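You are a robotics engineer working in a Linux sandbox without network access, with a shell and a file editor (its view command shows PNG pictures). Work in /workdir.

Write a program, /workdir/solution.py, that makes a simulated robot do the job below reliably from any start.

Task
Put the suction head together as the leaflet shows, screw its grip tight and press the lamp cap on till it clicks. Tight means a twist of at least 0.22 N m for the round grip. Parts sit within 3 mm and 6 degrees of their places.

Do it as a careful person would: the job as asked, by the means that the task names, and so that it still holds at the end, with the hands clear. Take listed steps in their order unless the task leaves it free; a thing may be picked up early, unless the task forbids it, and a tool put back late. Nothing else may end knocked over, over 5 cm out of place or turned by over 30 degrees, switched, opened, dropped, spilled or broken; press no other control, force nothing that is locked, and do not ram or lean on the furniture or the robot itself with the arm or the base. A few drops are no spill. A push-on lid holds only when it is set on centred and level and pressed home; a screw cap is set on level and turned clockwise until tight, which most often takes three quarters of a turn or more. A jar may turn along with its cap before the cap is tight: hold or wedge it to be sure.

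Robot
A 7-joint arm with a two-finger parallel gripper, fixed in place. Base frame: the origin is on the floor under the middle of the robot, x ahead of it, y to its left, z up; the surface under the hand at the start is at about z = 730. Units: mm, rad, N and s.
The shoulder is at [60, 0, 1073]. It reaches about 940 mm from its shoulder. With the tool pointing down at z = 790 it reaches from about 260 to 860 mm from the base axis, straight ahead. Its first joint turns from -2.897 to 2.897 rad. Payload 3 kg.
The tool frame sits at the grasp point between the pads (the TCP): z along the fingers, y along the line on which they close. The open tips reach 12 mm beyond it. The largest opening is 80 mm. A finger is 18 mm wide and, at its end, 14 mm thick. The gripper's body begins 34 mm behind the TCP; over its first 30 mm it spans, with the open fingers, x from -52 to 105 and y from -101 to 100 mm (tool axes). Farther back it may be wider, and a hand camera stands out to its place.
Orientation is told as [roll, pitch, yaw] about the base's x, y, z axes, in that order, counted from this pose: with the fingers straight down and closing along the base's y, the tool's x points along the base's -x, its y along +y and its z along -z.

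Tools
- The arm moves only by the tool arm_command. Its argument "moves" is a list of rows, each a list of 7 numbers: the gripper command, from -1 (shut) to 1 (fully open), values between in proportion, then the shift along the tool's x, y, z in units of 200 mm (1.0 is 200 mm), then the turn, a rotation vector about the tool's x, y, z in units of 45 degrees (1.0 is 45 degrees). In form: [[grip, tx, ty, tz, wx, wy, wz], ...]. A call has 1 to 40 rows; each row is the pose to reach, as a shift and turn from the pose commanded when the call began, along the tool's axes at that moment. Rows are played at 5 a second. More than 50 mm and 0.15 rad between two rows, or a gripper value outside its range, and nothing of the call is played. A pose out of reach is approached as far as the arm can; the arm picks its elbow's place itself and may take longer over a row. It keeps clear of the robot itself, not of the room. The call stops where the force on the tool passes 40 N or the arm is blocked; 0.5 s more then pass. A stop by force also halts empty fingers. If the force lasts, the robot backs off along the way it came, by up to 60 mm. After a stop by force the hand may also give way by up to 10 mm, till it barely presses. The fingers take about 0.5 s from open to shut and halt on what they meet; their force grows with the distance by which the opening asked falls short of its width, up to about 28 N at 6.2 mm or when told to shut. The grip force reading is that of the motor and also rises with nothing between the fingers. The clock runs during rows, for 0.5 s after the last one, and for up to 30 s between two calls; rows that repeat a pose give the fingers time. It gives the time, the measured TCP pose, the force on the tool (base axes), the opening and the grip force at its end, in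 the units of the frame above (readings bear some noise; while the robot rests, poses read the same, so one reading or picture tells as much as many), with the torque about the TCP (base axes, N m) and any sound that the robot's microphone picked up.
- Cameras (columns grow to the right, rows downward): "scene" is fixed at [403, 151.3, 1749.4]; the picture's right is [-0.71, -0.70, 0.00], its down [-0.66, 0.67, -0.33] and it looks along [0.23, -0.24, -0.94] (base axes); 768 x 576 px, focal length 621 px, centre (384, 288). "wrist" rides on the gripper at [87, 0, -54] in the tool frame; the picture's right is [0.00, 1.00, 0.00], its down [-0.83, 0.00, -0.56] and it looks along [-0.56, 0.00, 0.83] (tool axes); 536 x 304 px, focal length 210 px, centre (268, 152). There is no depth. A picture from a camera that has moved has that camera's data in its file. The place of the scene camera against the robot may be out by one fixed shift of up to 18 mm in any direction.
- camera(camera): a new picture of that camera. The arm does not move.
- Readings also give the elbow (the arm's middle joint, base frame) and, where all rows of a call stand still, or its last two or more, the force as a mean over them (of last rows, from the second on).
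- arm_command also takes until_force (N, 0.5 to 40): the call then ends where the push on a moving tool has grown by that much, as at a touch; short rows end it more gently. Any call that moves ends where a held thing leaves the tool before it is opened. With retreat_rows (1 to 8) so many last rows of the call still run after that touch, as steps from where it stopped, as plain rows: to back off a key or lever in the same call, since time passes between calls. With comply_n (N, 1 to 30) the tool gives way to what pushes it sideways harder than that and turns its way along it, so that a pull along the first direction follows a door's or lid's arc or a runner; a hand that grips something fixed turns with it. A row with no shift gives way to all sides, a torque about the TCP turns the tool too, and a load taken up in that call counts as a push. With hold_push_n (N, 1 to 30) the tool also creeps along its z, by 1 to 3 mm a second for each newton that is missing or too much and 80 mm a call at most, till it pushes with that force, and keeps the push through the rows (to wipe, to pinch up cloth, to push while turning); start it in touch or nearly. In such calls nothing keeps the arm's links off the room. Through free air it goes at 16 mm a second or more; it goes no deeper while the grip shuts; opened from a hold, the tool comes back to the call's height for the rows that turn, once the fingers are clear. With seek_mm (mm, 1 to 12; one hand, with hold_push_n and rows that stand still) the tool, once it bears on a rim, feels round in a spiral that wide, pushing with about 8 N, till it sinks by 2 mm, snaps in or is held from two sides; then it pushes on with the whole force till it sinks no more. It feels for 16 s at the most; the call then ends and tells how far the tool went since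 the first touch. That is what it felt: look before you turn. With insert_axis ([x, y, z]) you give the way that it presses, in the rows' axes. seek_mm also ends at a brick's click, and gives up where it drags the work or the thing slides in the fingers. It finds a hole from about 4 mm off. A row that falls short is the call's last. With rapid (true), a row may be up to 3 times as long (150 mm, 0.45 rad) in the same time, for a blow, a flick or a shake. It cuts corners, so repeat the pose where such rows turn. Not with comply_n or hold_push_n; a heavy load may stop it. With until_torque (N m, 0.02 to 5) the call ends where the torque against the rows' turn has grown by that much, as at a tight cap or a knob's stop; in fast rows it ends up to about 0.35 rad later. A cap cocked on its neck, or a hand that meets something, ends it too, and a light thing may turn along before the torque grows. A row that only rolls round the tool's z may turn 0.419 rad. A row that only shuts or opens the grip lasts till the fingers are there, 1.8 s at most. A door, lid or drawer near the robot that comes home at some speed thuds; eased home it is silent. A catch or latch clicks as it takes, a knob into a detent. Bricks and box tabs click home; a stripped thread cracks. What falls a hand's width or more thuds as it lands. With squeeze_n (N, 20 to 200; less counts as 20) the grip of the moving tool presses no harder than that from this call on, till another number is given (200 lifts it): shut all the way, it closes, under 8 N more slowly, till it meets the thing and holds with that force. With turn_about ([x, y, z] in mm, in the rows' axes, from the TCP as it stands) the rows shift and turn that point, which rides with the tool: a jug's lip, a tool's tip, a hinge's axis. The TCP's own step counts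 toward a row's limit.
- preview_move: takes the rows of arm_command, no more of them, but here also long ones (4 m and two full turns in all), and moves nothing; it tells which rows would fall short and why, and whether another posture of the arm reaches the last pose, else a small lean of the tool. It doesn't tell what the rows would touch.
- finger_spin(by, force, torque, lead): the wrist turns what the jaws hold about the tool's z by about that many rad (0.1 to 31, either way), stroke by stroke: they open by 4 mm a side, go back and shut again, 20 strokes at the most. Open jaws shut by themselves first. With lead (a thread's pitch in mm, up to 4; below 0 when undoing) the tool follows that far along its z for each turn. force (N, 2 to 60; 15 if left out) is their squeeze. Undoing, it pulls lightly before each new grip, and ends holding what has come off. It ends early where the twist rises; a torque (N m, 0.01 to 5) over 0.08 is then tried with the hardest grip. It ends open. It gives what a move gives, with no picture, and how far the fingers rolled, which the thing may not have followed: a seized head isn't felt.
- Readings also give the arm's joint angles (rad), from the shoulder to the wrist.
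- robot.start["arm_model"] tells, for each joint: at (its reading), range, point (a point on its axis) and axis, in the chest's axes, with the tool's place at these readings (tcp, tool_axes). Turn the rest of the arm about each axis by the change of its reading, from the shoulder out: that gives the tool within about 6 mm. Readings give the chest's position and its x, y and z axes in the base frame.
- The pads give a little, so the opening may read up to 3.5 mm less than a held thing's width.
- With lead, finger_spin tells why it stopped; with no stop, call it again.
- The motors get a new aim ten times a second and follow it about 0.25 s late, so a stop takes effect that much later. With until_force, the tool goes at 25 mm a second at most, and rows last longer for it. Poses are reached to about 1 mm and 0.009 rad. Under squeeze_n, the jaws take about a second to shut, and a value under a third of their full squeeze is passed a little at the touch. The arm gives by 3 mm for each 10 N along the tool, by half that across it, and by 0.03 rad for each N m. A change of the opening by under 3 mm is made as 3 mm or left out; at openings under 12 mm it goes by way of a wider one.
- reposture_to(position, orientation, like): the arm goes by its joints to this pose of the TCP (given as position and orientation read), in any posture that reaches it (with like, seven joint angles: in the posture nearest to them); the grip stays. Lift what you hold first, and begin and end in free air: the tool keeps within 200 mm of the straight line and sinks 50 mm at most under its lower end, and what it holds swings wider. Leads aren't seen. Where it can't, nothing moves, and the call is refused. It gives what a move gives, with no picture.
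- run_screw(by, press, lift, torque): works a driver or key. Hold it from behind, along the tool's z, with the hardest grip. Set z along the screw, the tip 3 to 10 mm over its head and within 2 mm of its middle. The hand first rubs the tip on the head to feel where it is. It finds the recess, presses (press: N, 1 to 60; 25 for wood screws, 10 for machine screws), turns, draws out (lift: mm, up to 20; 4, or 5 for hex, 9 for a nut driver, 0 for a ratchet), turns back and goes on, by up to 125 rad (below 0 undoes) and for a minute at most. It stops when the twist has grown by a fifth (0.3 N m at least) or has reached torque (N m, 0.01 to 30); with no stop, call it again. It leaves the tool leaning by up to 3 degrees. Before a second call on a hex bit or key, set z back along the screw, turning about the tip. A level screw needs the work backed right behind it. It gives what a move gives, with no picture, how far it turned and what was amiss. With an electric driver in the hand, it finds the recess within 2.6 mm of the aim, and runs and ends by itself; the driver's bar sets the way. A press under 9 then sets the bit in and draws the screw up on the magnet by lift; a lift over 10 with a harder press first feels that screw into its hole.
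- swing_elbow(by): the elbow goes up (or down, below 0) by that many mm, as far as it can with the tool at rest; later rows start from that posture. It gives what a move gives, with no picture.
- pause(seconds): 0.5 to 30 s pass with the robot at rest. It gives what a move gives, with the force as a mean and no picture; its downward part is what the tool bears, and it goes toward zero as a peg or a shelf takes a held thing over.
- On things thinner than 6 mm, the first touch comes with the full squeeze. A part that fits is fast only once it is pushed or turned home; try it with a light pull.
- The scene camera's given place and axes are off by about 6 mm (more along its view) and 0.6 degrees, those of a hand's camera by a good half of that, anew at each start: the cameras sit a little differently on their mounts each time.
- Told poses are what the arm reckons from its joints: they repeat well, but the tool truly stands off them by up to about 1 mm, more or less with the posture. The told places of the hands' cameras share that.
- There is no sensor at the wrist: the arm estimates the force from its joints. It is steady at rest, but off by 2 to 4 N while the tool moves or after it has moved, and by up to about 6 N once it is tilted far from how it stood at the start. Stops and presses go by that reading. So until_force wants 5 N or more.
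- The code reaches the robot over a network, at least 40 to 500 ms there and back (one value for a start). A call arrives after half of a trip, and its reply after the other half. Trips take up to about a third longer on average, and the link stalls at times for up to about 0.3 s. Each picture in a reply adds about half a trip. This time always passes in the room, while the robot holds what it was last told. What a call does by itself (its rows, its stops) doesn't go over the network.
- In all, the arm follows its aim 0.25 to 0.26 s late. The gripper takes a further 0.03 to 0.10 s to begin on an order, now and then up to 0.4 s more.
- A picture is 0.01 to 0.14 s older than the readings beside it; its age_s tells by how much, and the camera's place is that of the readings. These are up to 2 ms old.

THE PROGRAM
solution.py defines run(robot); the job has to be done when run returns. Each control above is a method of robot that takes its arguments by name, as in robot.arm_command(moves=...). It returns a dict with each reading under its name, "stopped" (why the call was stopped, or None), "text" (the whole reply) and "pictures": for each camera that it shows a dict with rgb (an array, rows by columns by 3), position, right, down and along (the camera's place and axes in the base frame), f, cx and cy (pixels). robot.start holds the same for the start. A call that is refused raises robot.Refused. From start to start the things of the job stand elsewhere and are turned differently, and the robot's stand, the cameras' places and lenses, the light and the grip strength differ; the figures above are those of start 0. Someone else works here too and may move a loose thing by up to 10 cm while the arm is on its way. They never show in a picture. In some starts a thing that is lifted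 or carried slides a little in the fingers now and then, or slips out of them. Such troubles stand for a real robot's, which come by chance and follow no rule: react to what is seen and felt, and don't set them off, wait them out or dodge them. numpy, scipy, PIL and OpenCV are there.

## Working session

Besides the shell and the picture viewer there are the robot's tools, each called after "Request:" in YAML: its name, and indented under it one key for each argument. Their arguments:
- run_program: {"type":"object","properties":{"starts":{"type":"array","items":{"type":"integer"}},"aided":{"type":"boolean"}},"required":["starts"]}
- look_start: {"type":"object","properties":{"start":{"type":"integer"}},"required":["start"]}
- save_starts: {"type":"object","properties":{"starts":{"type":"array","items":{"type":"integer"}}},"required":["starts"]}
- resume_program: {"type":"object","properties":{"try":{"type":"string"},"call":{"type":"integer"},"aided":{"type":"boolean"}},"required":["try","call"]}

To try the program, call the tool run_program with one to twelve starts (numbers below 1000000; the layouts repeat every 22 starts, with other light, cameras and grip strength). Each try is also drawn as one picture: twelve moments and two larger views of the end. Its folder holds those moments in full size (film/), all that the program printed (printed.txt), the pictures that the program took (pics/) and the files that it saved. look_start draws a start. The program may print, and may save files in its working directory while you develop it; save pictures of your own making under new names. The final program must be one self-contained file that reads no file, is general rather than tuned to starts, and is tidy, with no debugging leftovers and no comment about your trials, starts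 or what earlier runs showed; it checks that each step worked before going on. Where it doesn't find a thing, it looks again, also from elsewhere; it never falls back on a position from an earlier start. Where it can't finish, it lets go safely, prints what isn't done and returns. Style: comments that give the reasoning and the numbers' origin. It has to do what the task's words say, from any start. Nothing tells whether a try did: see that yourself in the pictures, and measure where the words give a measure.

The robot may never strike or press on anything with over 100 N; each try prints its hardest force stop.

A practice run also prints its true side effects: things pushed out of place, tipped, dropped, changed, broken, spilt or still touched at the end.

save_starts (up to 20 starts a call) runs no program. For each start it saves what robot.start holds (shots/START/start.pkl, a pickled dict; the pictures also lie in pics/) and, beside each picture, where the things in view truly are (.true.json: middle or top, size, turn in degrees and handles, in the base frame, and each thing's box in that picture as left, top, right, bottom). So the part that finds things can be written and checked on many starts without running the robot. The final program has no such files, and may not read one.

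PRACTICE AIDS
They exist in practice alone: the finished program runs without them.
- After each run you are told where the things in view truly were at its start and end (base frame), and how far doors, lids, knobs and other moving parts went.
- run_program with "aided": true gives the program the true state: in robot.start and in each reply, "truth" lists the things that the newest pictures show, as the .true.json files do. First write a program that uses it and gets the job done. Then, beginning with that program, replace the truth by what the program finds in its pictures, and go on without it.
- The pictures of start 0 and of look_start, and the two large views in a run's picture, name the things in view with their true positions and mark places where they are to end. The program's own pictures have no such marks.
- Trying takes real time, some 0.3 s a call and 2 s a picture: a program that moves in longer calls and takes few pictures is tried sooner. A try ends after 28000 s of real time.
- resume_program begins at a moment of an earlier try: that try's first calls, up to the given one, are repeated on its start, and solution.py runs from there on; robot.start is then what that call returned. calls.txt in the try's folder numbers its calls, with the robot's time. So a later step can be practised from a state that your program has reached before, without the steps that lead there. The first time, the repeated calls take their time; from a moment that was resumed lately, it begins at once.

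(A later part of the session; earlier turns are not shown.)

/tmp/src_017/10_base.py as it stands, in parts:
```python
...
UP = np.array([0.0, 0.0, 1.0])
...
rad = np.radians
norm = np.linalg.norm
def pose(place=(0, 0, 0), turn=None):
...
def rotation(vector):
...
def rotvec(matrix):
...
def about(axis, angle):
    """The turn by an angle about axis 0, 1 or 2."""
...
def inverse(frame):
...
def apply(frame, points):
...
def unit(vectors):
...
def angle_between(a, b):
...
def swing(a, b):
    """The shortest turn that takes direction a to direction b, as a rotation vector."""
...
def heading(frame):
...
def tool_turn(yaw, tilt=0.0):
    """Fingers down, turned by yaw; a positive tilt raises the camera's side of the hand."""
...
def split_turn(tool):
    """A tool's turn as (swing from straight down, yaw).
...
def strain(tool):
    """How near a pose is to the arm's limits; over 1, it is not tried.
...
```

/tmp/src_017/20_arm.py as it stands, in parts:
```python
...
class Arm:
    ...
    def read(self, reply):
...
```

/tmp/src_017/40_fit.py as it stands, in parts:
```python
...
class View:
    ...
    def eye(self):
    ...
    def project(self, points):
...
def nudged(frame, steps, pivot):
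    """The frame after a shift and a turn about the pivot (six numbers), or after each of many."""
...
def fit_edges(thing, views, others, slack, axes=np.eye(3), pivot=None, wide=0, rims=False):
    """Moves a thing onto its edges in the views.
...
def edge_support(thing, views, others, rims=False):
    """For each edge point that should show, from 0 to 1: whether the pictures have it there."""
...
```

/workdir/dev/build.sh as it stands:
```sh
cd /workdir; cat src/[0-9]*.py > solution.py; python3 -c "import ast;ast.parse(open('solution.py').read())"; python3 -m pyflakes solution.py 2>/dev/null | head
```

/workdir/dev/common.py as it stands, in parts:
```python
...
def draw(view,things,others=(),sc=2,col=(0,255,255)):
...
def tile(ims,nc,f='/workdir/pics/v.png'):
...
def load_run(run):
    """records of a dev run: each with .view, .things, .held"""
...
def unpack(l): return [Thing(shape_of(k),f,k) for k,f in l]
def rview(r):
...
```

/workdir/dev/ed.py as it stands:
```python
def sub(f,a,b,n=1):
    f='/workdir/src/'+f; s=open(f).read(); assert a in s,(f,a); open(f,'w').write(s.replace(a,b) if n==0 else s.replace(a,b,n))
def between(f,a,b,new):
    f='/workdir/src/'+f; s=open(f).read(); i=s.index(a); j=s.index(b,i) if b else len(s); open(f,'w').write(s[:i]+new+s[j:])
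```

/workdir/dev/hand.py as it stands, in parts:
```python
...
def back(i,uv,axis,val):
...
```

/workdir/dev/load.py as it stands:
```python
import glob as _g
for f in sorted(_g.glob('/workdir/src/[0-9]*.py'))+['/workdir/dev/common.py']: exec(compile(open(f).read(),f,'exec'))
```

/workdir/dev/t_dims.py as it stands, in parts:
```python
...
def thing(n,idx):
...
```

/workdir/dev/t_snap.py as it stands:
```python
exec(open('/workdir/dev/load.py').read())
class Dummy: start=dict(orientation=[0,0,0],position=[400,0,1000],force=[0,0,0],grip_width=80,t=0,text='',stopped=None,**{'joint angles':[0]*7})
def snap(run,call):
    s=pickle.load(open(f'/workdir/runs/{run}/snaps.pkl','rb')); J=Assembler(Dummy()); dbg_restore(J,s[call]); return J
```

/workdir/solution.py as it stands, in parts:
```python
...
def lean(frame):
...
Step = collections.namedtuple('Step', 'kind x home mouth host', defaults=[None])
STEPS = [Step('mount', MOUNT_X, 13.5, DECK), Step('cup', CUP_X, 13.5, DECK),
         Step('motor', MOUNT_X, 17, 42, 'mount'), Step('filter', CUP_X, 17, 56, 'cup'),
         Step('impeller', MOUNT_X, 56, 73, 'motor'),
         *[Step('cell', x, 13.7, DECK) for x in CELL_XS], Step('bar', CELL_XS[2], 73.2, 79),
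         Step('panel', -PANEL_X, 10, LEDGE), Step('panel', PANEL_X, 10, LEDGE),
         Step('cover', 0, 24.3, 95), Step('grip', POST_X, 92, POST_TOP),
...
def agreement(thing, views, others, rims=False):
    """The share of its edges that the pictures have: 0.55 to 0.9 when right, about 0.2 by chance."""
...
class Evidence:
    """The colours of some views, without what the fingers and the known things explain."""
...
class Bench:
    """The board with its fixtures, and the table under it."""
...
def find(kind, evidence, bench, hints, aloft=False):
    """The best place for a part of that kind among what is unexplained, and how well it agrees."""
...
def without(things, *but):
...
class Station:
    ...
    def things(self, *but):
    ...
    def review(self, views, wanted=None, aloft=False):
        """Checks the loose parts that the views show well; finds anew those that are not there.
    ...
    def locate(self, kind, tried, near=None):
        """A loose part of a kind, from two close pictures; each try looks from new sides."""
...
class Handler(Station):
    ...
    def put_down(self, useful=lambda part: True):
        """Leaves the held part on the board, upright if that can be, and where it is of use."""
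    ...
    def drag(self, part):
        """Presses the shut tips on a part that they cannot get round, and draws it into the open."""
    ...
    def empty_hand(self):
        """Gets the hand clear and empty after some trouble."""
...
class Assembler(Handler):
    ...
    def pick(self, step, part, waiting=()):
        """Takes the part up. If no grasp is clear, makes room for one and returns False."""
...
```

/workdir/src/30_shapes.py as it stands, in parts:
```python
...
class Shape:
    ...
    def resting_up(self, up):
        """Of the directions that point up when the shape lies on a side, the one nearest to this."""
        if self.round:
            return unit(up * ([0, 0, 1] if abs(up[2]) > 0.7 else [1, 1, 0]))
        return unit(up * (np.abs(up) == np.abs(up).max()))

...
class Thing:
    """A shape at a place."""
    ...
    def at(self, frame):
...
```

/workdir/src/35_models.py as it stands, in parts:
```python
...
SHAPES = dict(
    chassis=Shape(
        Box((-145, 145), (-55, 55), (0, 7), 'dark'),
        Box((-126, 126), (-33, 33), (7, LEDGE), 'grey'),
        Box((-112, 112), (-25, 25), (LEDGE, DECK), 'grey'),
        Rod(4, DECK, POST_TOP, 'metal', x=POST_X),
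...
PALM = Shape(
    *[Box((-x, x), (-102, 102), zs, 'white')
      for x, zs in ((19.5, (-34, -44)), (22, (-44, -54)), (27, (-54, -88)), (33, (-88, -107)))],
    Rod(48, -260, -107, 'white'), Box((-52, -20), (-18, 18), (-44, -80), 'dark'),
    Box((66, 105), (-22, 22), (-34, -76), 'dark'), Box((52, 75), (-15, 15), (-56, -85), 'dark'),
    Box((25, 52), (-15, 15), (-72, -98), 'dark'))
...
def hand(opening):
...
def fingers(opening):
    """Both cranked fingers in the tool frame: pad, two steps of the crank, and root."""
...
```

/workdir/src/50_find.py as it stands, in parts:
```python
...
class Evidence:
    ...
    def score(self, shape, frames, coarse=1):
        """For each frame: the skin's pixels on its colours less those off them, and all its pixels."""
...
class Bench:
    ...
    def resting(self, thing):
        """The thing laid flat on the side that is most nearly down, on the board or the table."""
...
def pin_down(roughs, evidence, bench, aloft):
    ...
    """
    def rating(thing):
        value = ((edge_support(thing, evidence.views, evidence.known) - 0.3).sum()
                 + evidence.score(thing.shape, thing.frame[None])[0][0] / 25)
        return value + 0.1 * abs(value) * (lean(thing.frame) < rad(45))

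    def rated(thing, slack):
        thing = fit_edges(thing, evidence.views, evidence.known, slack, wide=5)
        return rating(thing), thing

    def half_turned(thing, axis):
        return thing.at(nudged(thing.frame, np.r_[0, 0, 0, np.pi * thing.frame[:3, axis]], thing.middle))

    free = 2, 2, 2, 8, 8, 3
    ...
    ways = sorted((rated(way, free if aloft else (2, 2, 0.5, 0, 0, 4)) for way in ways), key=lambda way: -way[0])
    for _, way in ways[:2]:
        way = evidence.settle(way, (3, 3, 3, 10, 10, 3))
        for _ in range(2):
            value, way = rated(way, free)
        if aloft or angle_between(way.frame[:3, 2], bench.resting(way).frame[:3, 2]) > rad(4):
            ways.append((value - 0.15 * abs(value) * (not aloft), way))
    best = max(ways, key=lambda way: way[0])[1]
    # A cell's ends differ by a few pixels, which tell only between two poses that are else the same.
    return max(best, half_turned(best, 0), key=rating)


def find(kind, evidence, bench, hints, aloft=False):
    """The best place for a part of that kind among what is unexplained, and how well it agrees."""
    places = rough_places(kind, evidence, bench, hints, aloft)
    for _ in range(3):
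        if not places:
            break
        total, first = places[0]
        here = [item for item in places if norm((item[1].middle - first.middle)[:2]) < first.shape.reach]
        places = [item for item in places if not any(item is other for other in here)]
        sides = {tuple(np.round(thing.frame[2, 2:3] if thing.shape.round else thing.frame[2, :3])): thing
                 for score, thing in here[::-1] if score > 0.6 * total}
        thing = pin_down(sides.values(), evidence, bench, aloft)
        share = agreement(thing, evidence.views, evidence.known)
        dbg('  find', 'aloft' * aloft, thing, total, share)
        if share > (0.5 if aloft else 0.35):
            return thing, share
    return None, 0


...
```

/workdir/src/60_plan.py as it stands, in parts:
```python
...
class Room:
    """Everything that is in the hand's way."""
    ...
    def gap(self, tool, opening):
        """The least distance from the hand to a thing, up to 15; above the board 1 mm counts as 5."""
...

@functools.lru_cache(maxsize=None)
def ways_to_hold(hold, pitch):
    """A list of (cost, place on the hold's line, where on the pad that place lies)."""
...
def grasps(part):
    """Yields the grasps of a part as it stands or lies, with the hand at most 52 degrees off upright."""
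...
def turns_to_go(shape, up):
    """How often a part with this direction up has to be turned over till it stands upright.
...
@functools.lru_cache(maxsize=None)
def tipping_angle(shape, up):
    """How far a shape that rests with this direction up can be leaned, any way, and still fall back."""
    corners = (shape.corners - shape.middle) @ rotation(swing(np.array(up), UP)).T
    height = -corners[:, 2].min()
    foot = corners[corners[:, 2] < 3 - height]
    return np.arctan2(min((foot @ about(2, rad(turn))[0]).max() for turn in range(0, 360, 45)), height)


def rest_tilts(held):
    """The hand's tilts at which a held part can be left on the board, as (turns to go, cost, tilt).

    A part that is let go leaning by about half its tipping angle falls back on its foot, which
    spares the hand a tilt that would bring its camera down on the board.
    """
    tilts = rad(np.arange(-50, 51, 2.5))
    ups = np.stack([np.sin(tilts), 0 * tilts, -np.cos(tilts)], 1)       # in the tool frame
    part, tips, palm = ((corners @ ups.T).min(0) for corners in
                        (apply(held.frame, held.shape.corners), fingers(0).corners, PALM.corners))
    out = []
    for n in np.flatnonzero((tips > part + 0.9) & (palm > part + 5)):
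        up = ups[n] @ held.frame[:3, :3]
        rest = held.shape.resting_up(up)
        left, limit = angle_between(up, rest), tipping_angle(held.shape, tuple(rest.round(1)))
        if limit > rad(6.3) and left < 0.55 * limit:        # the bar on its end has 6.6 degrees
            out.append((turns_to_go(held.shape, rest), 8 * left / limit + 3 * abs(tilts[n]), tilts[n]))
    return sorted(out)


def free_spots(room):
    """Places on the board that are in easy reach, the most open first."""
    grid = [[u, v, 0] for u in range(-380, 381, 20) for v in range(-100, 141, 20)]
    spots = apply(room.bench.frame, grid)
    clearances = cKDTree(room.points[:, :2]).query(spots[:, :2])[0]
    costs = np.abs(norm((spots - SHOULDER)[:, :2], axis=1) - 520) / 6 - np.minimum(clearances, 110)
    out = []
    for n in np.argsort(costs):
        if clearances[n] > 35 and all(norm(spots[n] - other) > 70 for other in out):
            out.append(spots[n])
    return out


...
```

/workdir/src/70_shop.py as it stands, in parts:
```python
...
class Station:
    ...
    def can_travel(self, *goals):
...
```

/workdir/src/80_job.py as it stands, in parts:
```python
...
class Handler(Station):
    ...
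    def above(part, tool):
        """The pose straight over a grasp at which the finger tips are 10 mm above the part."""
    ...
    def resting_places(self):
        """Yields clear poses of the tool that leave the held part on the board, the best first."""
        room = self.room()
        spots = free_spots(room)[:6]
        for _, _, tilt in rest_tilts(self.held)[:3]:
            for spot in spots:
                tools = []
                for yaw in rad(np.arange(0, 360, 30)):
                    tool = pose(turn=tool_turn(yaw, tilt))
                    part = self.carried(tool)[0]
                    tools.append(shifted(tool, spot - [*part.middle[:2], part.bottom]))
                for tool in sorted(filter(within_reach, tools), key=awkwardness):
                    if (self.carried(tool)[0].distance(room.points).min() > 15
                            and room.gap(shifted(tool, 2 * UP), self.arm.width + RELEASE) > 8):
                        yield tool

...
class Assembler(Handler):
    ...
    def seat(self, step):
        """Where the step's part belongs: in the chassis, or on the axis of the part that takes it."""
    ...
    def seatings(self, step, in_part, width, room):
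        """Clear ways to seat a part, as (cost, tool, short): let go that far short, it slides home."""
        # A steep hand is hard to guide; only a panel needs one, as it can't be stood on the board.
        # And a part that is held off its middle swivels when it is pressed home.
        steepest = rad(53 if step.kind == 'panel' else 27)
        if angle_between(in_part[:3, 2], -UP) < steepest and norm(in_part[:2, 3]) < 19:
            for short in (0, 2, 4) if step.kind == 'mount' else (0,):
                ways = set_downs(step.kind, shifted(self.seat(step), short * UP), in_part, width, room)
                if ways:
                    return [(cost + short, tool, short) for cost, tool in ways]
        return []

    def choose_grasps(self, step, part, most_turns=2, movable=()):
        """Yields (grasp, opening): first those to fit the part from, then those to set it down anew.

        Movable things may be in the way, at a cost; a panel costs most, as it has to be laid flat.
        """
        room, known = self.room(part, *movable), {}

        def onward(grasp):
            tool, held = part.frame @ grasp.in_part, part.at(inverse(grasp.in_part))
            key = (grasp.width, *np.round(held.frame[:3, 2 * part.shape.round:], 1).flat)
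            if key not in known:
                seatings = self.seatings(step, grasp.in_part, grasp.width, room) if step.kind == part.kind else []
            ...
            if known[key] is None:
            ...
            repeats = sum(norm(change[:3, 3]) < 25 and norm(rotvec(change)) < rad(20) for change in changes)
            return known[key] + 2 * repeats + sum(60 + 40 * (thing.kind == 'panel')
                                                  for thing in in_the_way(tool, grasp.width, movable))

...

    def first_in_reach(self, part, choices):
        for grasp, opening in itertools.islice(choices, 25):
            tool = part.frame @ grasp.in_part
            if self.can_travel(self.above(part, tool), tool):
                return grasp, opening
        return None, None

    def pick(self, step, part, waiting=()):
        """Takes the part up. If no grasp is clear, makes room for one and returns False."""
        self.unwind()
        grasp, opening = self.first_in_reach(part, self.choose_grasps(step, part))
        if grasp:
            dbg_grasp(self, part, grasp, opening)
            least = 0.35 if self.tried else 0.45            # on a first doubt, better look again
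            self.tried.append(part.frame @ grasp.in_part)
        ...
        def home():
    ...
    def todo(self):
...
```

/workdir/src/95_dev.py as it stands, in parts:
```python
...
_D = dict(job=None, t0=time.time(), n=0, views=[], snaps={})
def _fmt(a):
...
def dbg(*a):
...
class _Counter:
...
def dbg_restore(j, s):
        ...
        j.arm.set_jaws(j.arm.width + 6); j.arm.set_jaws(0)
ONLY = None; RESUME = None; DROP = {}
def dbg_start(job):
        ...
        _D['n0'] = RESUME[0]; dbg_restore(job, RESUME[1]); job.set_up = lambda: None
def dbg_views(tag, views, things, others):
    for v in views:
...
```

```bash
cd /workdir && cat /tmp/r.txt; cat dev/par.sh; (timeout 500 python3 -m cProfile -s tottime dev/t_rand.py 6 0 cell | head -40 | cut -c1-170)
```

```text
1 ok   panel 90 [-293.   21.] 4s g 
2 ok   cup 0 [ 45. -96.] 1s g 
3 ok   mount 0 [-67. -75.] 13s g 
4 ok   impeller 180 [-176.   35.] 23s gpgpgpg 
5 ok   bar 180 [123. -96.] 15s gpgpg 
6 ok   cell 90 [  28. -239.] 110s bDbDgpgpg 
7 ok   cap 180 [145. -57.] 20s gpgpg 
8 ok   grip 90 [ -2. -91.] 16s gpg 
9 ok   filter 90 [-239.  -67.] 15s gpg 
10 ok   motor 90 [-185.  -19.] 14s gpg 
11 ok   cover 0 [ 56. 132.] 0s g 
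1001 FAIL cover 90 [ -3. 153.] 23s gpg there is no place to set the cover down
export OMP_NUM_THREADS=1 OPENBLAS_NUM_THREADS=1
timeout 400 python3 -u $1 $2 > /tmp/a.txt 2>&1 & timeout 400 python3 -u $1 $3 > /tmp/b.txt 2>&1; wait; cat /tmp/a.txt /tmp/b.txt
017_start36 cell@[400.8, -26.6, 738.7]/90 [  28. -239.    1.] (True, 142.90558695793152)
 blockers cell@[400.8,-26.6,738.7]/90
 drag cell@[400.8,-26.6,738.7]/90 [30.0,0.0,0.0] yaw 60.00 tilt 20.00
  dragged [30.0,0.0,0.0] [0.0,0.0,0.0]
 blockers cell@[430.8,-26.6,738.7]/90
 drag cell@[430.8,-26.6,738.7]/90 [30.0,0.0,0.0] yaw 45.00 tilt 20.00
  dragged [30.0,0.0,0.0] [0.0,0.0,0.0]
 grasp cell@[460.8,-26.6,738.7]/90 pitch 82 at [-8.9,0.0,54.8] w 18 36 yaw -48 tilt 7 gap 15 strain 0.96
 put down cell@[602.0,260.2,746.7]/90 yaw 90.00 tilt 7.50
  touched down 4
 grasp cell@[602.0,260.2,746.7]/90 pitch 45 at [-7.4,0.0,57.0] w 18 36 yaw -90 tilt 45 gap 7.01 strain 0.79
 put down cell@[602.0,260.2,770.5]/0 yaw 210.00 tilt 45.00
  touched down 4
 grasp cell@[602.0,260.2,770.5]/0 pitch 0 at [0.0,0.0,55.7] w 18 36 yaw 60 tilt 0 gap 15 strain 0.50
 seating yaw 89.62 short 0 gap 9.58
         150221576 function calls (150206506 primitive calls) in 143.227 seconds

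   Ordered by: internal time

   ncalls  tottime  percall  cumtime  percall filename:lineno(function)
 11508225   24.107    0.000   43.463    0.000 _linalg.py:2623(norm)
 11088967   20.884    0.000   20.884    0.000 {method 'reduce' of 'numpy.ufunc' objects}
  9368647   17.423    0.000   50.933    0.000 10_base.py:61(unit)
   267586   12.787    0.000   37.360    0.000 10_base.py:119(posture)
  2651555    6.851    0.000   44.492    0.000 10_base.py:69(angle_between)
    60173    6.758    0.000   59.504    0.001 60_plan.py:117(rest_tilts)
   622792    5.254    0.000   17.441    0.000 30_shapes.py:114(distance)
  2651567    3.992    0.000    3.992    0.000 _methods.py:98(_clip)
  1656574    2.699    0.000    2.699    0.000 {method 'round' of 'numpy.ndarray' objects}
  1486108    2.252    0.000   10.532    0.000 30_shapes.py:165(resting_up)
   286981    1.905    0.000    3.725    0.000 60_plan.py:67(grasps)
  2651567    1.816    0.000    8.817    0.000 fromnumeric.py:2241(clip)
  2651555    1.624    0.000    5.615    0.000 {method 'clip' of 'numpy.generic' objects}
  1264514    1.515    0.000    2.011    0.000 10_base.py:65(cross)
 10072689    1.484    0.000    1.484    0.000 {method 'conj' of 'numpy.ndarray' objects}
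   164598    1.461    0.000    1.489    0.000 10_base.py:49(apply)
   535172    1.455    0.000    2.288    0.000 10_base.py:135(turn)
      114    1.433    0.013  140.634    1.234 60_plan.py:150(best_grasps)
   439652    1.413    0.000    1.413    0.000 {built-in method _heapq.heappop}
 10171824    1.307    0.000    1.308    0.000 {built-in method builtins.isinstance}
```

```bash
cd /workdir && cat > /tmp/e.py <<'E'
exec(open('/workdir/dev/ed.py').read())
between('60_plan.py','''@functools.lru_cache(maxsize=None)
def tipping_angle''','def free_spots','''def tipping_angle(shape, up):
    """How far a shape that rests with this direction up can be leaned, any way, and still fall back."""
    corners = (shape.corners - shape.middle) @ rotation(swing(up, UP)).T
    height = -corners[:, 2].min()
    foot = corners[corners[:, 2] < 3 - height]
    return np.arctan2(min((foot @ about(2, rad(turn))[0]).max() for turn in range(0, 360, 45)), height)


@functools.lru_cache(maxsize=None)
def landing(shape, up):
    """For a part let go with this direction up: its turns to go and its share of the tipping angle."""
    up = unit(np.array(up))
    rest = shape.resting_up(up)
    limit = tipping_angle(shape, rest)
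    # The bar on its end, with 6.6 degrees, is the least steady thing that stands; a panel has 5.
    return turns_to_go(shape, rest), angle_between(up, rest) / limit if limit > rad(6) else np.inf


def rest_tilts(held):
    """The hand's tilts at which a held part can be left on the board, as (turns to go, cost, tilt).

    A part that is let go leaning by about half its tipping angle falls back on its foot, which
    spares the hand a tilt that would bring its camera down on the board.
    """
    tilts = rad(np.arange(-50, 51, 2.5))
    ups = np.stack([np.sin(tilts), 0 * tilts, -np.cos(tilts)], 1)       # in the tool frame
    part, tips, palm = ((corners @ ups.T).min(0) for corners in
                        (apply(held.frame, held.shape.corners), fingers(0).corners, PALM.corners))
    clear = (tips > part + 0.9) & (palm > part + 5)
    landings = [landing(held.shape, tuple(up)) for up in (ups[clear] @ held.frame[:3, :3]).round(2).tolist()]
    return sorted((turns, 8 * share + 3 * abs(tilt), tilt)
                  for (turns, share), tilt in zip(landings, tilts[clear]) if share < 0.55)


''')
between('80_job.py','    def first_in_reach','    def pick','''    def first_in_reach(self, part, choices):
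        """The first choice that the robot says it can get to, of up to 25 attitudes of the hand."""
        refused = []
        for grasp, opening in choices:
            tool = part.frame @ grasp.in_part
            if all(norm(rotvec(inverse(other) @ tool)) > rad(6) for other in refused):
                if self.can_travel(self.above(part, tool), tool):
                    return grasp, opening
                refused.append(tool)
            if len(refused) == 25:
                break
        return None, None

''')
sub('80_job.py','''        spots = free_spots(room)[:6]
        for _, _, tilt in rest_tilts(self.held)[:3]:
''','''        spots = free_spots(room)
        for _, _, tilt in rest_tilts(self.held)[:8]:
''')
E
python3 /tmp/e.py; sh dev/build.sh; python3 - <<'E'
exec(open('/workdir/dev/load.py').read())
for k,s in SHAPES.items(): print(k,[round(np.degrees(tipping_angle(s,np.array(u,float))),1) for u in ((0,0,1),(1,0,0),(0,1,0),(0,0,-1))])
E
sed -i 's/timeout 400/timeout 560/g' dev/par.sh; sh dev/par.sh dev/t_rand.py "5 200" "1000 200"
```

```text
chassis [np.float64(45.0), np.float64(-18.3), np.float64(-41.1), np.float64(-9.2)]
cover [np.float64(37.7), np.float64(14.5), np.float64(46.2), np.float64(-62.2)]
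panel [np.float64(5.0), np.float64(82.7), np.float64(7.3), np.float64(5.0)]
cup [np.float64(44.4), np.float64(11.3), np.float64(11.2), np.float64(44.4)]
mount [np.float64(53.0), np.float64(29.5), np.float64(29.5), np.float64(53.0)]
impeller [np.float64(71.3), np.float64(18.7), np.float64(18.7), np.float64(71.3)]
bar [np.float64(63.6), np.float64(6.6), np.float64(26.0), np.float64(63.6)]
cell [np.float64(15.2), np.float64(29.5), np.float64(29.5), np.float64(15.2)]
cap [np.float64(50.2), np.float64(29.5), np.float64(29.5), np.float64(50.2)]
grip [np.float64(37.7), np.float64(11.3), np.float64(11.2), np.float64(34.2)]
filter [np.float64(30.5), np.float64(29.5), np.float64(29.5), np.float64(31.7)]
motor [np.float64(28.0), np.float64(29.5), np.float64(29.5), np.float64(5.9)]
6 ok   cell 90 [  28. -239.] 28s gpgpg 
7 ok   cap 180 [145. -57.] 15s gpgpg 
8 ok   grip 90 [ -2. -91.] 8s gpg 
9 ok   filter 90 [-239.  -67.] 8s gpg 
10 ok   motor 90 [-185.  -19.] 9s gpg 
11 ok   cover 0 [ 56. 132.] 0s g 
12 FAIL panel 90 [-200.   41.] 292s gpgpgpgpgpgpgpgpgpgp the panel cannot be got into the jaws the right way up
1001 ok   cover 90 [ -3. 153.] 11s gpgpg 
1002 FAIL panel 90 [-110. -130.] 235s gpgpgpgpgpgpgpgpgpgp the panel cannot be got into the jaws the right way up
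```

```bash
cd /workdir && cat > /tmp/a.py <<'E'
NOMAIN=1
exec(open('/workdir/dev/t_sim.py').read())
S=pickle.load(open('/workdir/runs/017_start29/snaps.pkl','rb'))
for c,s in S.items():
    if len(s['built']) in (11,12):
        J=snap('017_start29',c); step=J.todo()[0]; print(step, np.degrees(heading(J.chassis.frame)), J.chassis.frame[:3,3])
        room=J.room()
        for pitch in (-52.5,-45,-37.5,37.5,45,52.5):
            for h,d in ((72,7),(66,7)):
                A=tool_turn(0,rad(pitch)); ip=pose(h*UP-d*A[:,2],A); tool=J.seat(step)@ip
                print(pitch,h,d,'yaw %.0f'%np.degrees(split_turn(tool)[1]),'gap %.1f'%room.gap(tool,67),'strain %.2f'%strain(tool), end=' | ')
                tool=J.seat(step)@pose(turn=about(2,np.pi))@ip
                print('yaw %.0f'%np.degrees(split_turn(tool)[1]),'gap %.1f'%room.gap(tool,67),'strain %.2f'%strain(tool))
p=J.bench.resting(Thing(SHAPES['panel'],pose([550,300,740],about(1,np.pi/2)),'panel')); room=J.room(); own=Room(J.bench,[p])
for g in sorted(grasps(p),key=lambda g:g.cost):
    t=p.frame@g.in_part
    if angle_between(g.in_part[:3,2],-UP)<rad(53) and room.gap(t,76)>2 and g.in_part[2,3]>68: print(round(g.cost,1),np.degrees(angle_between(g.in_part[:3,2],-UP)).round(),g.in_part[:3,3].round(1),round(room.gap(t,76),1),round(own.gap(t,76),1),'yaw %.0f'%np.degrees(split_turn(t)[1]))
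E
python3 /tmp/a.py | head -50
```

```text
Step(kind='panel', x=-118.0, home=10, mouth=24.0, host=None) -89.56197419031592 [640.24351523   0.20114088 737.65629521]
-52.5 72 7 yaw -90 gap 15.0 strain 1.09 | yaw 90 gap -18.4 strain 0.66
-52.5 66 7 yaw -90 gap 15.0 strain 1.08 | yaw 90 gap -18.5 strain 0.67
-45 72 7 yaw -90 gap 15.0 strain 1.10 | yaw 90 gap -17.0 strain 0.62
-45 66 7 yaw -90 gap 15.0 strain 1.10 | yaw 90 gap -18.0 strain 0.62
-37.5 72 7 yaw -90 gap 15.0 strain 1.12 | yaw 90 gap -18.0 strain 0.56
-37.5 66 7 yaw -90 gap 15.0 strain 1.12 | yaw 90 gap -18.0 strain 0.56
37.5 72 7 yaw -90 gap 11.3 strain 0.59 | yaw 90 gap 15.0 strain 0.41
37.5 66 7 yaw -90 gap 7.8 strain 0.59 | yaw 90 gap 15.0 strain 0.41
45 72 7 yaw -90 gap 3.6 strain 0.62 | yaw 90 gap 15.0 strain 0.45
45 66 7 yaw -90 gap 3.5 strain 0.62 | yaw 90 gap 15.0 strain 0.45
52.5 72 7 yaw -90 gap 1.0 strain 0.66 | yaw 90 gap 15.0 strain 0.48
52.5 66 7 yaw -90 gap -3.8 strain 0.67 | yaw 90 gap 15.0 strain 0.49
Step(kind='panel', x=118.0, home=10, mouth=24.0, host=None) -89.5609718445129 [641.34724935   0.31154374 737.6901483 ]
-52.5 72 7 yaw -90 gap -19.1 strain 1.10 | yaw 90 gap 7.7 strain 0.62
-52.5 66 7 yaw -90 gap -0.3 strain 1.10 | yaw 90 gap 1.7 strain 0.62
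-45 72 7 yaw -90 gap -16.7 strain 1.13 | yaw 90 gap 15.0 strain 0.61
-45 66 7 yaw -90 gap -17.2 strain 1.13 | yaw 90 gap 14.8 strain 0.61
-37.5 72 7 yaw -90 gap -18.9 strain 1.11 | yaw 90 gap 15.0 strain 0.59
-37.5 66 7 yaw -90 gap -17.6 strain 1.12 | yaw 90 gap 15.0 strain 0.59
37.5 72 7 yaw -90 gap 15.0 strain 0.55 | yaw 90 gap 4.2 strain 0.56
37.5 66 7 yaw -90 gap 15.0 strain 0.55 | yaw 90 gap -1.0 strain 0.57
45 72 7 yaw -90 gap 15.0 strain 0.53 | yaw 90 gap -3.6 strain 0.62
45 66 7 yaw -90 gap 15.0 strain 0.53 | yaw 90 gap -7.8 strain 0.63
52.5 72 7 yaw -90 gap 15.0 strain 0.52 | yaw 90 gap -9.6 strain 0.67
52.5 66 7 yaw -90 gap 15.0 strain 0.52 | yaw 90 gap -0.3 strain 0.67
```

```bash
cd /workdir && cat > /tmp/e.py <<'E'
exec(open('/workdir/dev/ed.py').read())
between('60_plan.py','''    limit = tipping_angle(shape, rest)''','def rest_tilts','''    return turns_to_go(shape, rest), angle_between(up, rest) / max(tipping_angle(shape, rest), 1e-6)


''')
sub('60_plan.py','''    tilts = rad(np.arange(-50, 51, 2.5))
''','''    # A panel tips at 5 degrees, so the steps are counted from where the part's sides are plumb.
    side = min(held.frame[:3, :3].T, key=lambda axis: abs(axis[1]))
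    tilts = rad(np.arange(-51.25, 50, 2.5) + (np.degrees(np.arctan2(side[0], -side[2])) + 1.25) % 2.5)
''')
between('80_job.py',"        # A steep hand is hard to guide",'            for short in','''        # A steep hand is hard to guide, and a part held off its middle swivels when it is pressed home.
        if angle_between(in_part[:3, 2], -UP) < rad(27) and norm(in_part[:2, 3]) < 15:
''')
sub('80_job.py','''        Movable things may be in the way, at a cost; a panel costs most, as it has to be laid flat.
''','''        Movable things may be in the way, at a cost; a panel costs most, as it is hard to stand up.
''')
sub('80_job.py','60 + 40 * (thing.kind','60 + 20 * (thing.kind')
E
python3 /tmp/e.py; sed -n '/^def rest_tilts/,/^def free/p' src/60_plan.py
```

```text
def rest_tilts(held):
    """The hand's tilts at which a held part can be left on the board, as (turns to go, cost, tilt).

    A part that is let go leaning by about half its tipping angle falls back on its foot, which
    spares the hand a tilt that would bring its camera down on the board.
    """
    # A panel tips at 5 degrees, so the steps are counted from where the part's sides are plumb.
    side = min(held.frame[:3, :3].T, key=lambda axis: abs(axis[1]))
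    tilts = rad(np.arange(-51.25, 50, 2.5) + (np.degrees(np.arctan2(side[0], -side[2])) + 1.25) % 2.5)
    ups = np.stack([np.sin(tilts), 0 * tilts, -np.cos(tilts)], 1)       # in the tool frame
    part, tips, palm = ((corners @ ups.T).min(0) for corners in
                        (apply(held.frame, held.shape.corners), fingers(0).corners, PALM.corners))
    clear = (tips > part + 0.9) & (palm > part + 5)
    landings = [landing(held.shape, tuple(up)) for up in (ups[clear] @ held.frame[:3, :3]).round(2).tolist()]
    return sorted((turns, 8 * share + 3 * abs(tilt), tilt)
                  for (turns, share), tilt in zip(landings, tilts[clear]) if share < 0.55)


def free_spots(room):
```

```bash
cd /workdir && sed -i 's/tilts = rad(np.arange(-51.25, 50, 2.5) + (np.degrees(np.arctan2(side\[0\], -side\[2\])) + 1.25) % 2.5)/tilts = rad(np.arange(-50, 50, 2.5) + np.degrees(np.arctan2(side[0], -side[2])) % 2.5)/' src/60_plan.py; sh dev/build.sh; sh dev/par.sh dev/t_rand.py "11 420" "1001 420" > /tmp/r.txt; cat > dev/rsum.sh <<'E'
wc -l < /tmp/r.txt; grep -E "FAIL|Error" /tmp/r.txt; awk '$2=="ok"{k=$3" "$4; c[k]=c[k]" "$(NF)} END{for(k in c) print k, c[k]}' /tmp/r.txt | sort
E
sh dev/rsum.sh
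```

```text
41
bar 180  gpgpg gpgpgpg
bar 90  gpgpgpg gpgpg
cap 0  g g g
cap 90  gpgpg
cell 90  gpgpg gpgpg gpg gpgpg
cover 0  g
cover 90  gpgpg
cup 0  g g
cup 180  gpgpg
cup 90  gpgpg
filter 90  gpg gpgpg gpgpg bgpgpgpg
grip 90  gpg gpgpg gpg gpg
impeller 0  g bgpg
impeller 180  gpgpg
impeller 90  gpg
motor 90  gpgpg gpg bgpgpg
mount 0  g g
mount 180  gpgpg
mount 90  gpgpg
panel 90  gpg bgpgpgpgpgpgpgpg gpg gpgpg
```

```bash
cd /workdir && grep -E "gpgpgpgpg" /tmp/r.txt; n=$(grep -E "gpgpgpgpg" /tmp/r.txt | head -1 | cut -d' ' -f1); python3 dev/t_rand.py $n 0 panel | grep -v touched | cut -c1-160
```

```text
23 ok   panel 90 [-189.  223.] 34s bgpgpgpgpgpgpgpg 
017_start29 panel@[861.7, 191.3, 733.4]/90 [-189.  223.   -4.] (True, 35.570226192474365)
 blockers panel@[861.7,191.3,733.4]/90 cover@[762.1,14.0,775.6]/0
 grasp cover@[762.1,14.0,775.6]/0 pitch 0 at [0.0,0.0,62.5] w 58 76 yaw 94 tilt 0 gap 11.47 strain 0.30
 put down cover@[598.4,260.0,775.2]/0 yaw 60.00 tilt 0.00
 grasp panel@[861.7,191.3,733.4]/90 pitch 112 at [-12.0,0.0,58.7] w 58 76 yaw 152 tilt 22 gap 5.90 strain 0.98
 put down panel@[581.7,-220.1,741.4]/90 yaw 0.00 tilt 22.50
 grasp panel@[581.7,-220.1,741.4]/90 pitch 90 at [-10.5,0.0,71.5] w 58 76 yaw 0 tilt 0 gap 11.00 strain 0.79
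 put down panel@[581.7,-220.1,770.3]/45 yaw -0.00 tilt 45.00
 grasp panel@[581.7,-220.1,741.4]/90 pitch 90 at [-10.5,0.0,45.5] w 58 76 yaw 0 tilt 0 gap 11.00 strain 0.72
 put down panel@[581.7,-220.1,770.3]/45 yaw 0.00 tilt 45.00
 grasp panel@[581.7,-220.1,741.4]/90 pitch 90 at [-10.5,0.0,71.5] w 58 76 yaw 0 tilt 0 gap 11.00 strain 0.79
 put down panel@[581.7,-220.1,770.3]/45 yaw -0.00 tilt 45.00
 grasp panel@[581.7,-220.1,741.4]/90 pitch 90 at [-10.5,0.0,19.5] w 58 76 yaw 0 tilt 0 gap 11.00 strain 0.65
 put down panel@[581.7,-220.1,770.3]/45 yaw -90.00 tilt 45.00
 grasp panel@[581.7,-220.1,741.4]/90 pitch 90 at [-10.5,0.0,71.5] w 58 76 yaw 90 tilt 0 gap 6.56 strain 0.74
 put down panel@[581.7,-220.1,770.3]/45 yaw 30.00 tilt 45.00
 grasp panel@[581.7,-220.1,780.2]/0 pitch 0 at [0.0,0.0,74.1] w 58 76 yaw 30 tilt 0 gap 15 strain 0.55
 seating yaw 90.44 short 0 gap 15
```

```bash
cd /workdir && cat > /tmp/e.py <<'E'
exec(open('/workdir/dev/ed.py').read())
sub('30_shapes.py','return unit(up * (np.abs(up) == np.abs(up).max()))','return unit(up * np.eye(3)[np.abs(up).argmax()])')
E
python3 /tmp/e.py; sh dev/build.sh; sh dev/par.sh dev/t_rand.py "22 400 panel bar cell" "2001 400 panel bar cell" > /tmp/r.txt; sh dev/rsum.sh;  python3 dev/t_rand.py 23 0 panel | grep -v touched | cut -c1-160
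```

```text
66
bar 0  g g g g
bar 180  gpgpg gpgpgpg gpgpg gpgpg gpgpg gpgpg gpgpg gpgpg gpgpg gpgpgpg gpgpg gpgpg gpgpg
bar 90  gpgpg gpgpg gpgpg gpgpg gpgpg
cell 90  gpg gpg gpg gpg gpgpg gpg gpg gpgpg gpg gpgpg gpgpg gpgpg gpg gpgpg gpg gpgpg gpgpg gpg gpg gpg gpgpg gpgpg
panel 90  gpgpg gpgpg gpgpg bgpg gpgpg gpgpg gpgpg bgpgpgpg gpg gpg gpgpg bgpgpgpg bDgpgpg bgpgpgpg gpgpg gpgpg gpgpg gpgpg gpgpg gpg gpgpg gpg
017_start29 panel@[861.7, 191.3, 733.4]/90 [-189.  223.   -4.] (True, 23.435745000839233)
 blockers panel@[861.7,191.3,733.4]/90 cover@[762.1,14.0,775.6]/0
 grasp cover@[762.1,14.0,775.6]/0 pitch 0 at [0.0,0.0,62.5] w 58 76 yaw 94 tilt 0 gap 11.47 strain 0.30
 put down cover@[598.4,260.0,775.2]/0 yaw 60.00 tilt 0.00
 grasp panel@[861.7,191.3,733.4]/90 pitch 112 at [-12.0,0.0,58.7] w 58 76 yaw 152 tilt 22 gap 5.90 strain 0.98
 put down panel@[581.7,-220.1,741.4]/90 yaw 60.00 tilt 22.50
 grasp panel@[581.7,-220.1,741.4]/90 pitch 45 at [-11.7,0.0,78.0] w 58 67 yaw -120 tilt 45 gap 2.59 strain 0.61
 put down panel@[581.7,-220.1,780.2]/0 yaw 30.00 tilt 45.00
 grasp panel@[581.7,-220.1,780.2]/0 pitch 0 at [0.0,0.0,74.1] w 58 76 yaw 30 tilt 0 gap 15 strain 0.55
 seating yaw 90.44 short 0 gap 15
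```

```bash
cd /workdir && cat > /tmp/e.py <<'E'
exec(open('/workdir/dev/ed.py').read())
between('95_dev.py','ONLY = None; RESUME','def dbg_views','''ONLY = None; RESUME = None; DROP = {}; PLANS = {}
SIDES = dict(
    under=lambda s, u: 2 if abs(u[1]) > 0.7 and not s.round else round(angle_between(u, -UP) / rad(90)),
    flat=lambda s, u: 0 if abs(u[2]) < .7 and (s.round or abs(u[0]) > .7) else 1,
    side=lambda s, u: 0 if abs(u[1]) > .7 else 1 if abs(u[0]) > .7 else 2)
def dbg_lay(job, kind, how):
    global turns_to_go
    dbg('DEV LAY', kind, how)
    if how == 'drag':
        job.drag(job.locate(kind, 0)); job.locate(kind, 0); return
    old, turns_to_go = turns_to_go, SIDES[how]; landing.cache_clear(); step = Step('none', 0, 0, 0)
    try:
        for _ in range(6):
            part = job.locate(kind, 0)
            if turns_to_go(part.shape, part.frame[2, :3]) == 0: break
            if job.pick(step, part): job.put_down(functools.partial(job.gets_on, step))
    except Trouble as e:
        dbg('DEV TROUBLE', e); job.empty_hand()
    finally:
        turns_to_go = old; landing.cache_clear(); job.tried = []
def dbg_start(job):
    _D['job'] = job
    job.arm.robot = _Counter(job.arm.robot)
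    cam = job.arm.robot.start['pictures']['scene']['position'] if not RESUME else [0, 0, 0]
    plan = next((p for k, p in PLANS.items() if norm(np.subtract(k, cam)) < 0.3), {})
    only = plan.get('only', ONLY); DROP.update(plan.get('drop', {}))
    if only: STEPS[:] = [s for s in STEPS if s.kind in only]
    assemble = job.assemble
    def prepared():
        for kind, how in plan.get('lay', []): dbg_lay(job, kind, how)
        assemble()
    job.assemble = prepared
    if RESUME:
        _D['n0'] = RESUME[0]; dbg_restore(job, RESUME[1]); job.set_up = lambda: None
''')
E
python3 /tmp/e.py; cat > dev/plans.py <<'E'
# usage: python3 dev/plans.py "{start: dict(only=..., lay=..., drop=...)}"  -> builds solution.py with these plans
import sys,os,pickle
os.system('sh /workdir/dev/build.sh')
P={tuple(float(v) for v in pickle.load(open(f'/workdir/shots/{s}/start.pkl','rb'))['pictures']['scene']['position']):p for s,p in eval(sys.argv[1]).items()}
open('/workdir/solution.py','a').write(f'\nPLANS.update({P!r})\n'); print(len(P))
E
python3 dev/plans.py "{0:dict(only=['cell','bar','panel'],lay=[('bar','under'),('panel','flat'),('bar','drag'),('panel','drag')]),
4:dict(only=['cell','bar','panel','cover'],lay=[('bar','side'),('cover','under')]),
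7:dict(only=['mount','cup','motor','impeller','cover','cap'],lay=[('cap','under'),('impeller','under'),('mount','under'),('cup','flat')]),
9:dict(only=['cup','filter','cover','grip'],lay=[('grip','flat'),('filter','flat'),('cover','side'),('grip','drag')]),
35:dict(only=['mount','motor','panel']),18:dict(only=['mount','motor','panel']),20:dict(only=['mount','motor','panel']),24:dict(only=['cover','cap']),38:dict(only=['cell','bar'])}"
cat > /tmp/a.py <<'E'
exec(open('/workdir/dev/t_snap.py').read())
# finder on the upside-down bar of 017_start39, and the cell's direction in 017_start38
R=load_run('017_start39'); J=snap('017_start39',750)
vs=[rview(r) for r in R if 939<r['t']<1027]; print(len(vs))
for n,aloft in ((6,False),(12,True)):
    t=time.time(); f=J.review(vs[:n],aloft=aloft); print([_fmt(x) for x in f],[agreement(x,vs[:n],J.things(x)) for x in f],time.time()-t); J.loose=without(J.loose,*f)
R=load_run('017_start38'); S=pickle.load(open('/workdir/runs/017_start38/snaps.pkl','rb'))
for a,b in ((478,490),(526,534),(574,584)):
    rs=[r for r in R if a<r['t']<b]; vs=[rview(r) for r in rs]; th=unpack(rs[0]['things']); P=vs[0].eye
    cell=[t for t in th if t.kind=='cell' and lean(t.frame)>1]; cell=min(cell,key=lambda t:norm(t.middle-P))
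    print([find('cell',Evidence(vs,without(th,cell)),J.bench if 0 else Bench(list(S.values())[0]['bench']),[cell.frame])[0].frame[:3,2].round(1).tolist() for _ in range(4)])
E
python3 /tmp/a.py
```

```text
9
18
['bar@[578.1, 319.4, 748.8]/171'] [np.float64(0.5692417602439979)] 1.490086555480957
['bar@[577.9, 319.4, 748.7]/171'] [np.float64(0.5698340389792227)] 6.483339548110962
[[-0.0, -1.0, 0.0], [-0.0, -1.0, 0.0], [-0.0, -1.0, -0.0], [-0.0, -1.0, -0.0]]
[[-0.5, -0.9, 0.0], [-0.5, -0.9, -0.0], [-0.5, -0.9, 0.0], [-0.5, -0.9, 0.0]]
[[-0.0, -1.0, 0.0], [-0.0, -1.0, -0.0], [-0.0, -1.0, 0.0], [-0.0, -1.0, -0.0]]
```

```bash
cd /workdir && cat > /tmp/a.py <<'E'
exec(open('/workdir/dev/t_snap.py').read())
R=load_run('017_start38'); S=pickle.load(open('/workdir/runs/017_start38/snaps.pkl','rb')); ims=[]
for a,b in ((478,490),(526,534)):
    rs=[r for r in R if a<r['t']<b]; vs=[rview(r) for r in rs]; th=unpack(rs[0]['things']); P=vs[0].eye
    cell=[t for t in th if t.kind=='cell' and lean(t.frame)>1]; cell=min(cell,key=lambda t:norm(t.middle-P))
    ev=Evidence(vs,without(th,cell)); A=find('cell',ev,Bench(list(S.values())[0]['bench']),[cell.frame])[0]
    B=A.at(nudged(A.frame,np.r_[0,0,0,np.pi*A.frame[:3,0]],A.middle))
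    for T in (A,B):
        s=edge_support(T,vs,ev.known); print(T.frame[:3,2].round(1),len(s),(s-.3).sum(),ev.score(T.shape,T.frame[None]))
        for v in vs:
            u=v.project(T.middle); im=draw(v,[T],sc=6); x,y=(u*6).astype(int); im=cv2.copyMakeBorder(im,300,300,300,300,0); ims.append(im[y+50:y+550,x+100:x+500][::-1,::-1])
tile(ims,4)
E
python3 /tmp/a.py
```

```text
[-0. -1.  0.] 212 75.1804601028472 (array([2109.58368119]), array([2423.13894198]))
[ 0.  1. -0.] 213 65.25122195022573 (array([2017.3889238]), array([2433.83992203]))
[-0.5 -0.9  0. ] 210 96.08120679782408 (array([2422.96792608]), array([2765.1022674]))
[ 0.5  0.9 -0. ] 217 91.48474968782021 (array([2446.24040026]), array([2744.64020889]))
```

View /workdir/pics/v.png

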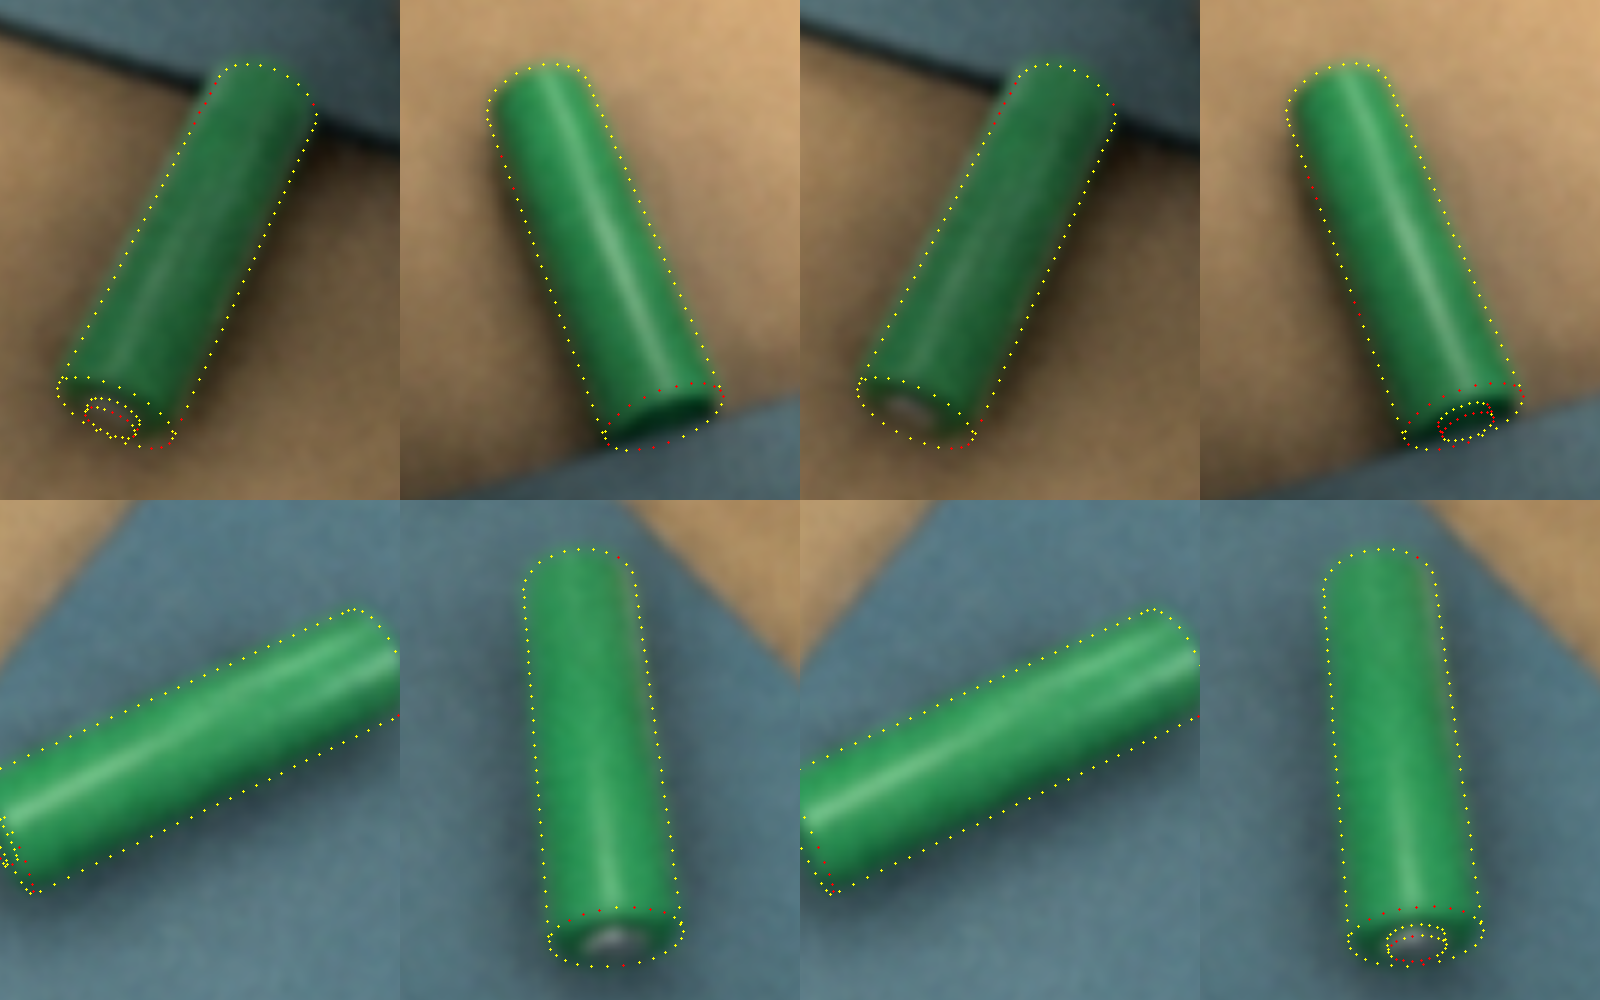

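```bash
cd /workdir && cat > /tmp/e.py <<'E'
exec(open('/workdir/dev/ed.py').read())
between('50_find.py','    def rating(thing):','    def half_turned','''    def rated(thing, slack):
        thing = fit_edges(thing, evidence.views, evidence.known, slack, wide=5)
        value = ((edge_support(thing, evidence.views, evidence.known) - 0.3).sum()
                 + evidence.score(thing.shape, thing.frame[None])[0][0] / 25)
        return value + 0.1 * abs(value) * (lean(thing.frame) < rad(45)), thing

''')
between('50_find.py',"    # A cell's ends differ",'def find(kind','''    if best.kind == 'cell':                     # its ends differ only by the grey of a small button
        best = max(best, half_turned(best, 0), key=lambda way: evidence.score(way.shape, way.frame[None], 0.4)[0])
    return best


''')
E
python3 /tmp/e.py; cat > /tmp/a.py <<'E'
exec(open('/workdir/dev/t_snap.py').read())
for run in ('017_start38','017_start36','017_start6'):
  R=load_run(run); S=pickle.load(open(f'/workdir/runs/{run}/snaps.pkl','rb'))
  ts=[int(l.split()[0]) for l in open(f'/workdir/runs/{run}/log.txt') if 'grasp cell' in l][:9]
  for t in ts:
    rs=[r for r in R if r['t']<t+1][-2:]; vs=[rview(r) for r in rs]; th=unpack(rs[0]['things']); P=vs[0].eye+vs[0].frame[:3,2]*190
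    cell=min([t for t in th if t.kind=='cell'],key=lambda t:norm(t.middle-P)); ev=Evidence(vs,without(th,cell))
    A=find('cell',ev,Bench(list(S.values())[0]['bench']),[cell.frame])[0]; B=A.at(nudged(A.frame,np.r_[0,0,0,np.pi*A.frame[:3,0]],A.middle))
    print(run,t,A.frame[:3,2].round(1),round(float(np.diff(ev.score(A.shape,np.array([B.frame,A.frame]),.4)[0])[0])))
E
python3 /tmp/a.py; python3 dev/plans.py "{0:dict(only=['cell','bar','panel'],lay=[('bar','under'),('panel','flat'),('bar','drag'),('panel','drag')]),
4:dict(only=['cell','bar','panel','cover'],lay=[('bar','side'),('cover','under')]),
7:dict(only=['mount','cup','motor','impeller','cover','cap'],lay=[('cap','under'),('impeller','under'),('mount','under'),('cup','flat')]),
9:dict(only=['cup','filter','cover','grip'],lay=[('grip','flat'),('filter','flat'),('cover','side'),('grip','drag')]),
35:dict(only=['mount','motor','panel']),18:dict(only=['mount','motor','panel']),20:dict(only=['mount','motor','panel']),24:dict(only=['cover','cap']),38:dict(only=['cell','bar'])}"
```

```text
017_start38 311 [0. 0. 1.] 128
017_start38 360 [ 0. -0.  1.] 265
017_start38 402 [ 0. -0.  1.] 129
017_start38 446 [-0. -0.  1.] 272
017_start38 489 [-0. -1.  0.] 79
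017_start38 533 [ 0.5  0.9 -0. ] 36
017_start38 583 [ 0.  1. -0.] 27
017_start38 629 [ 0. -0. -1.] 221
017_start38 658 [ 0.  0. -1.] 304
017_start36 319 [0. 0. 1.] 269
017_start36 369 [0. 0. 1.] 177
017_start36 416 [0. 0. 1.] 239
017_start36 461 [-1.  0.  0.] 3
017_start36 523 [-0.5 -0.9  0. ] 2
017_start36 573 [0. 1. 0.] 28
017_start36 624 [0. 0. 1.] 151
017_start36 673 [ 1. -0.  0.] 83
017_start36 720 [-0. -1.  0.] 8
017_start6 628 [-0. -0.  1.] 241
017_start6 692 [0. 0. 1.] 139
017_start6 759 [0. 0. 1.] 244
017_start6 821 [0. 0. 1.] 248
017_start6 885 [ 1. -0. -0.] 31
017_start6 954 [-0. -1.  0.] 18
017_start6 1017 [0. 0. 1.] 155
9
```

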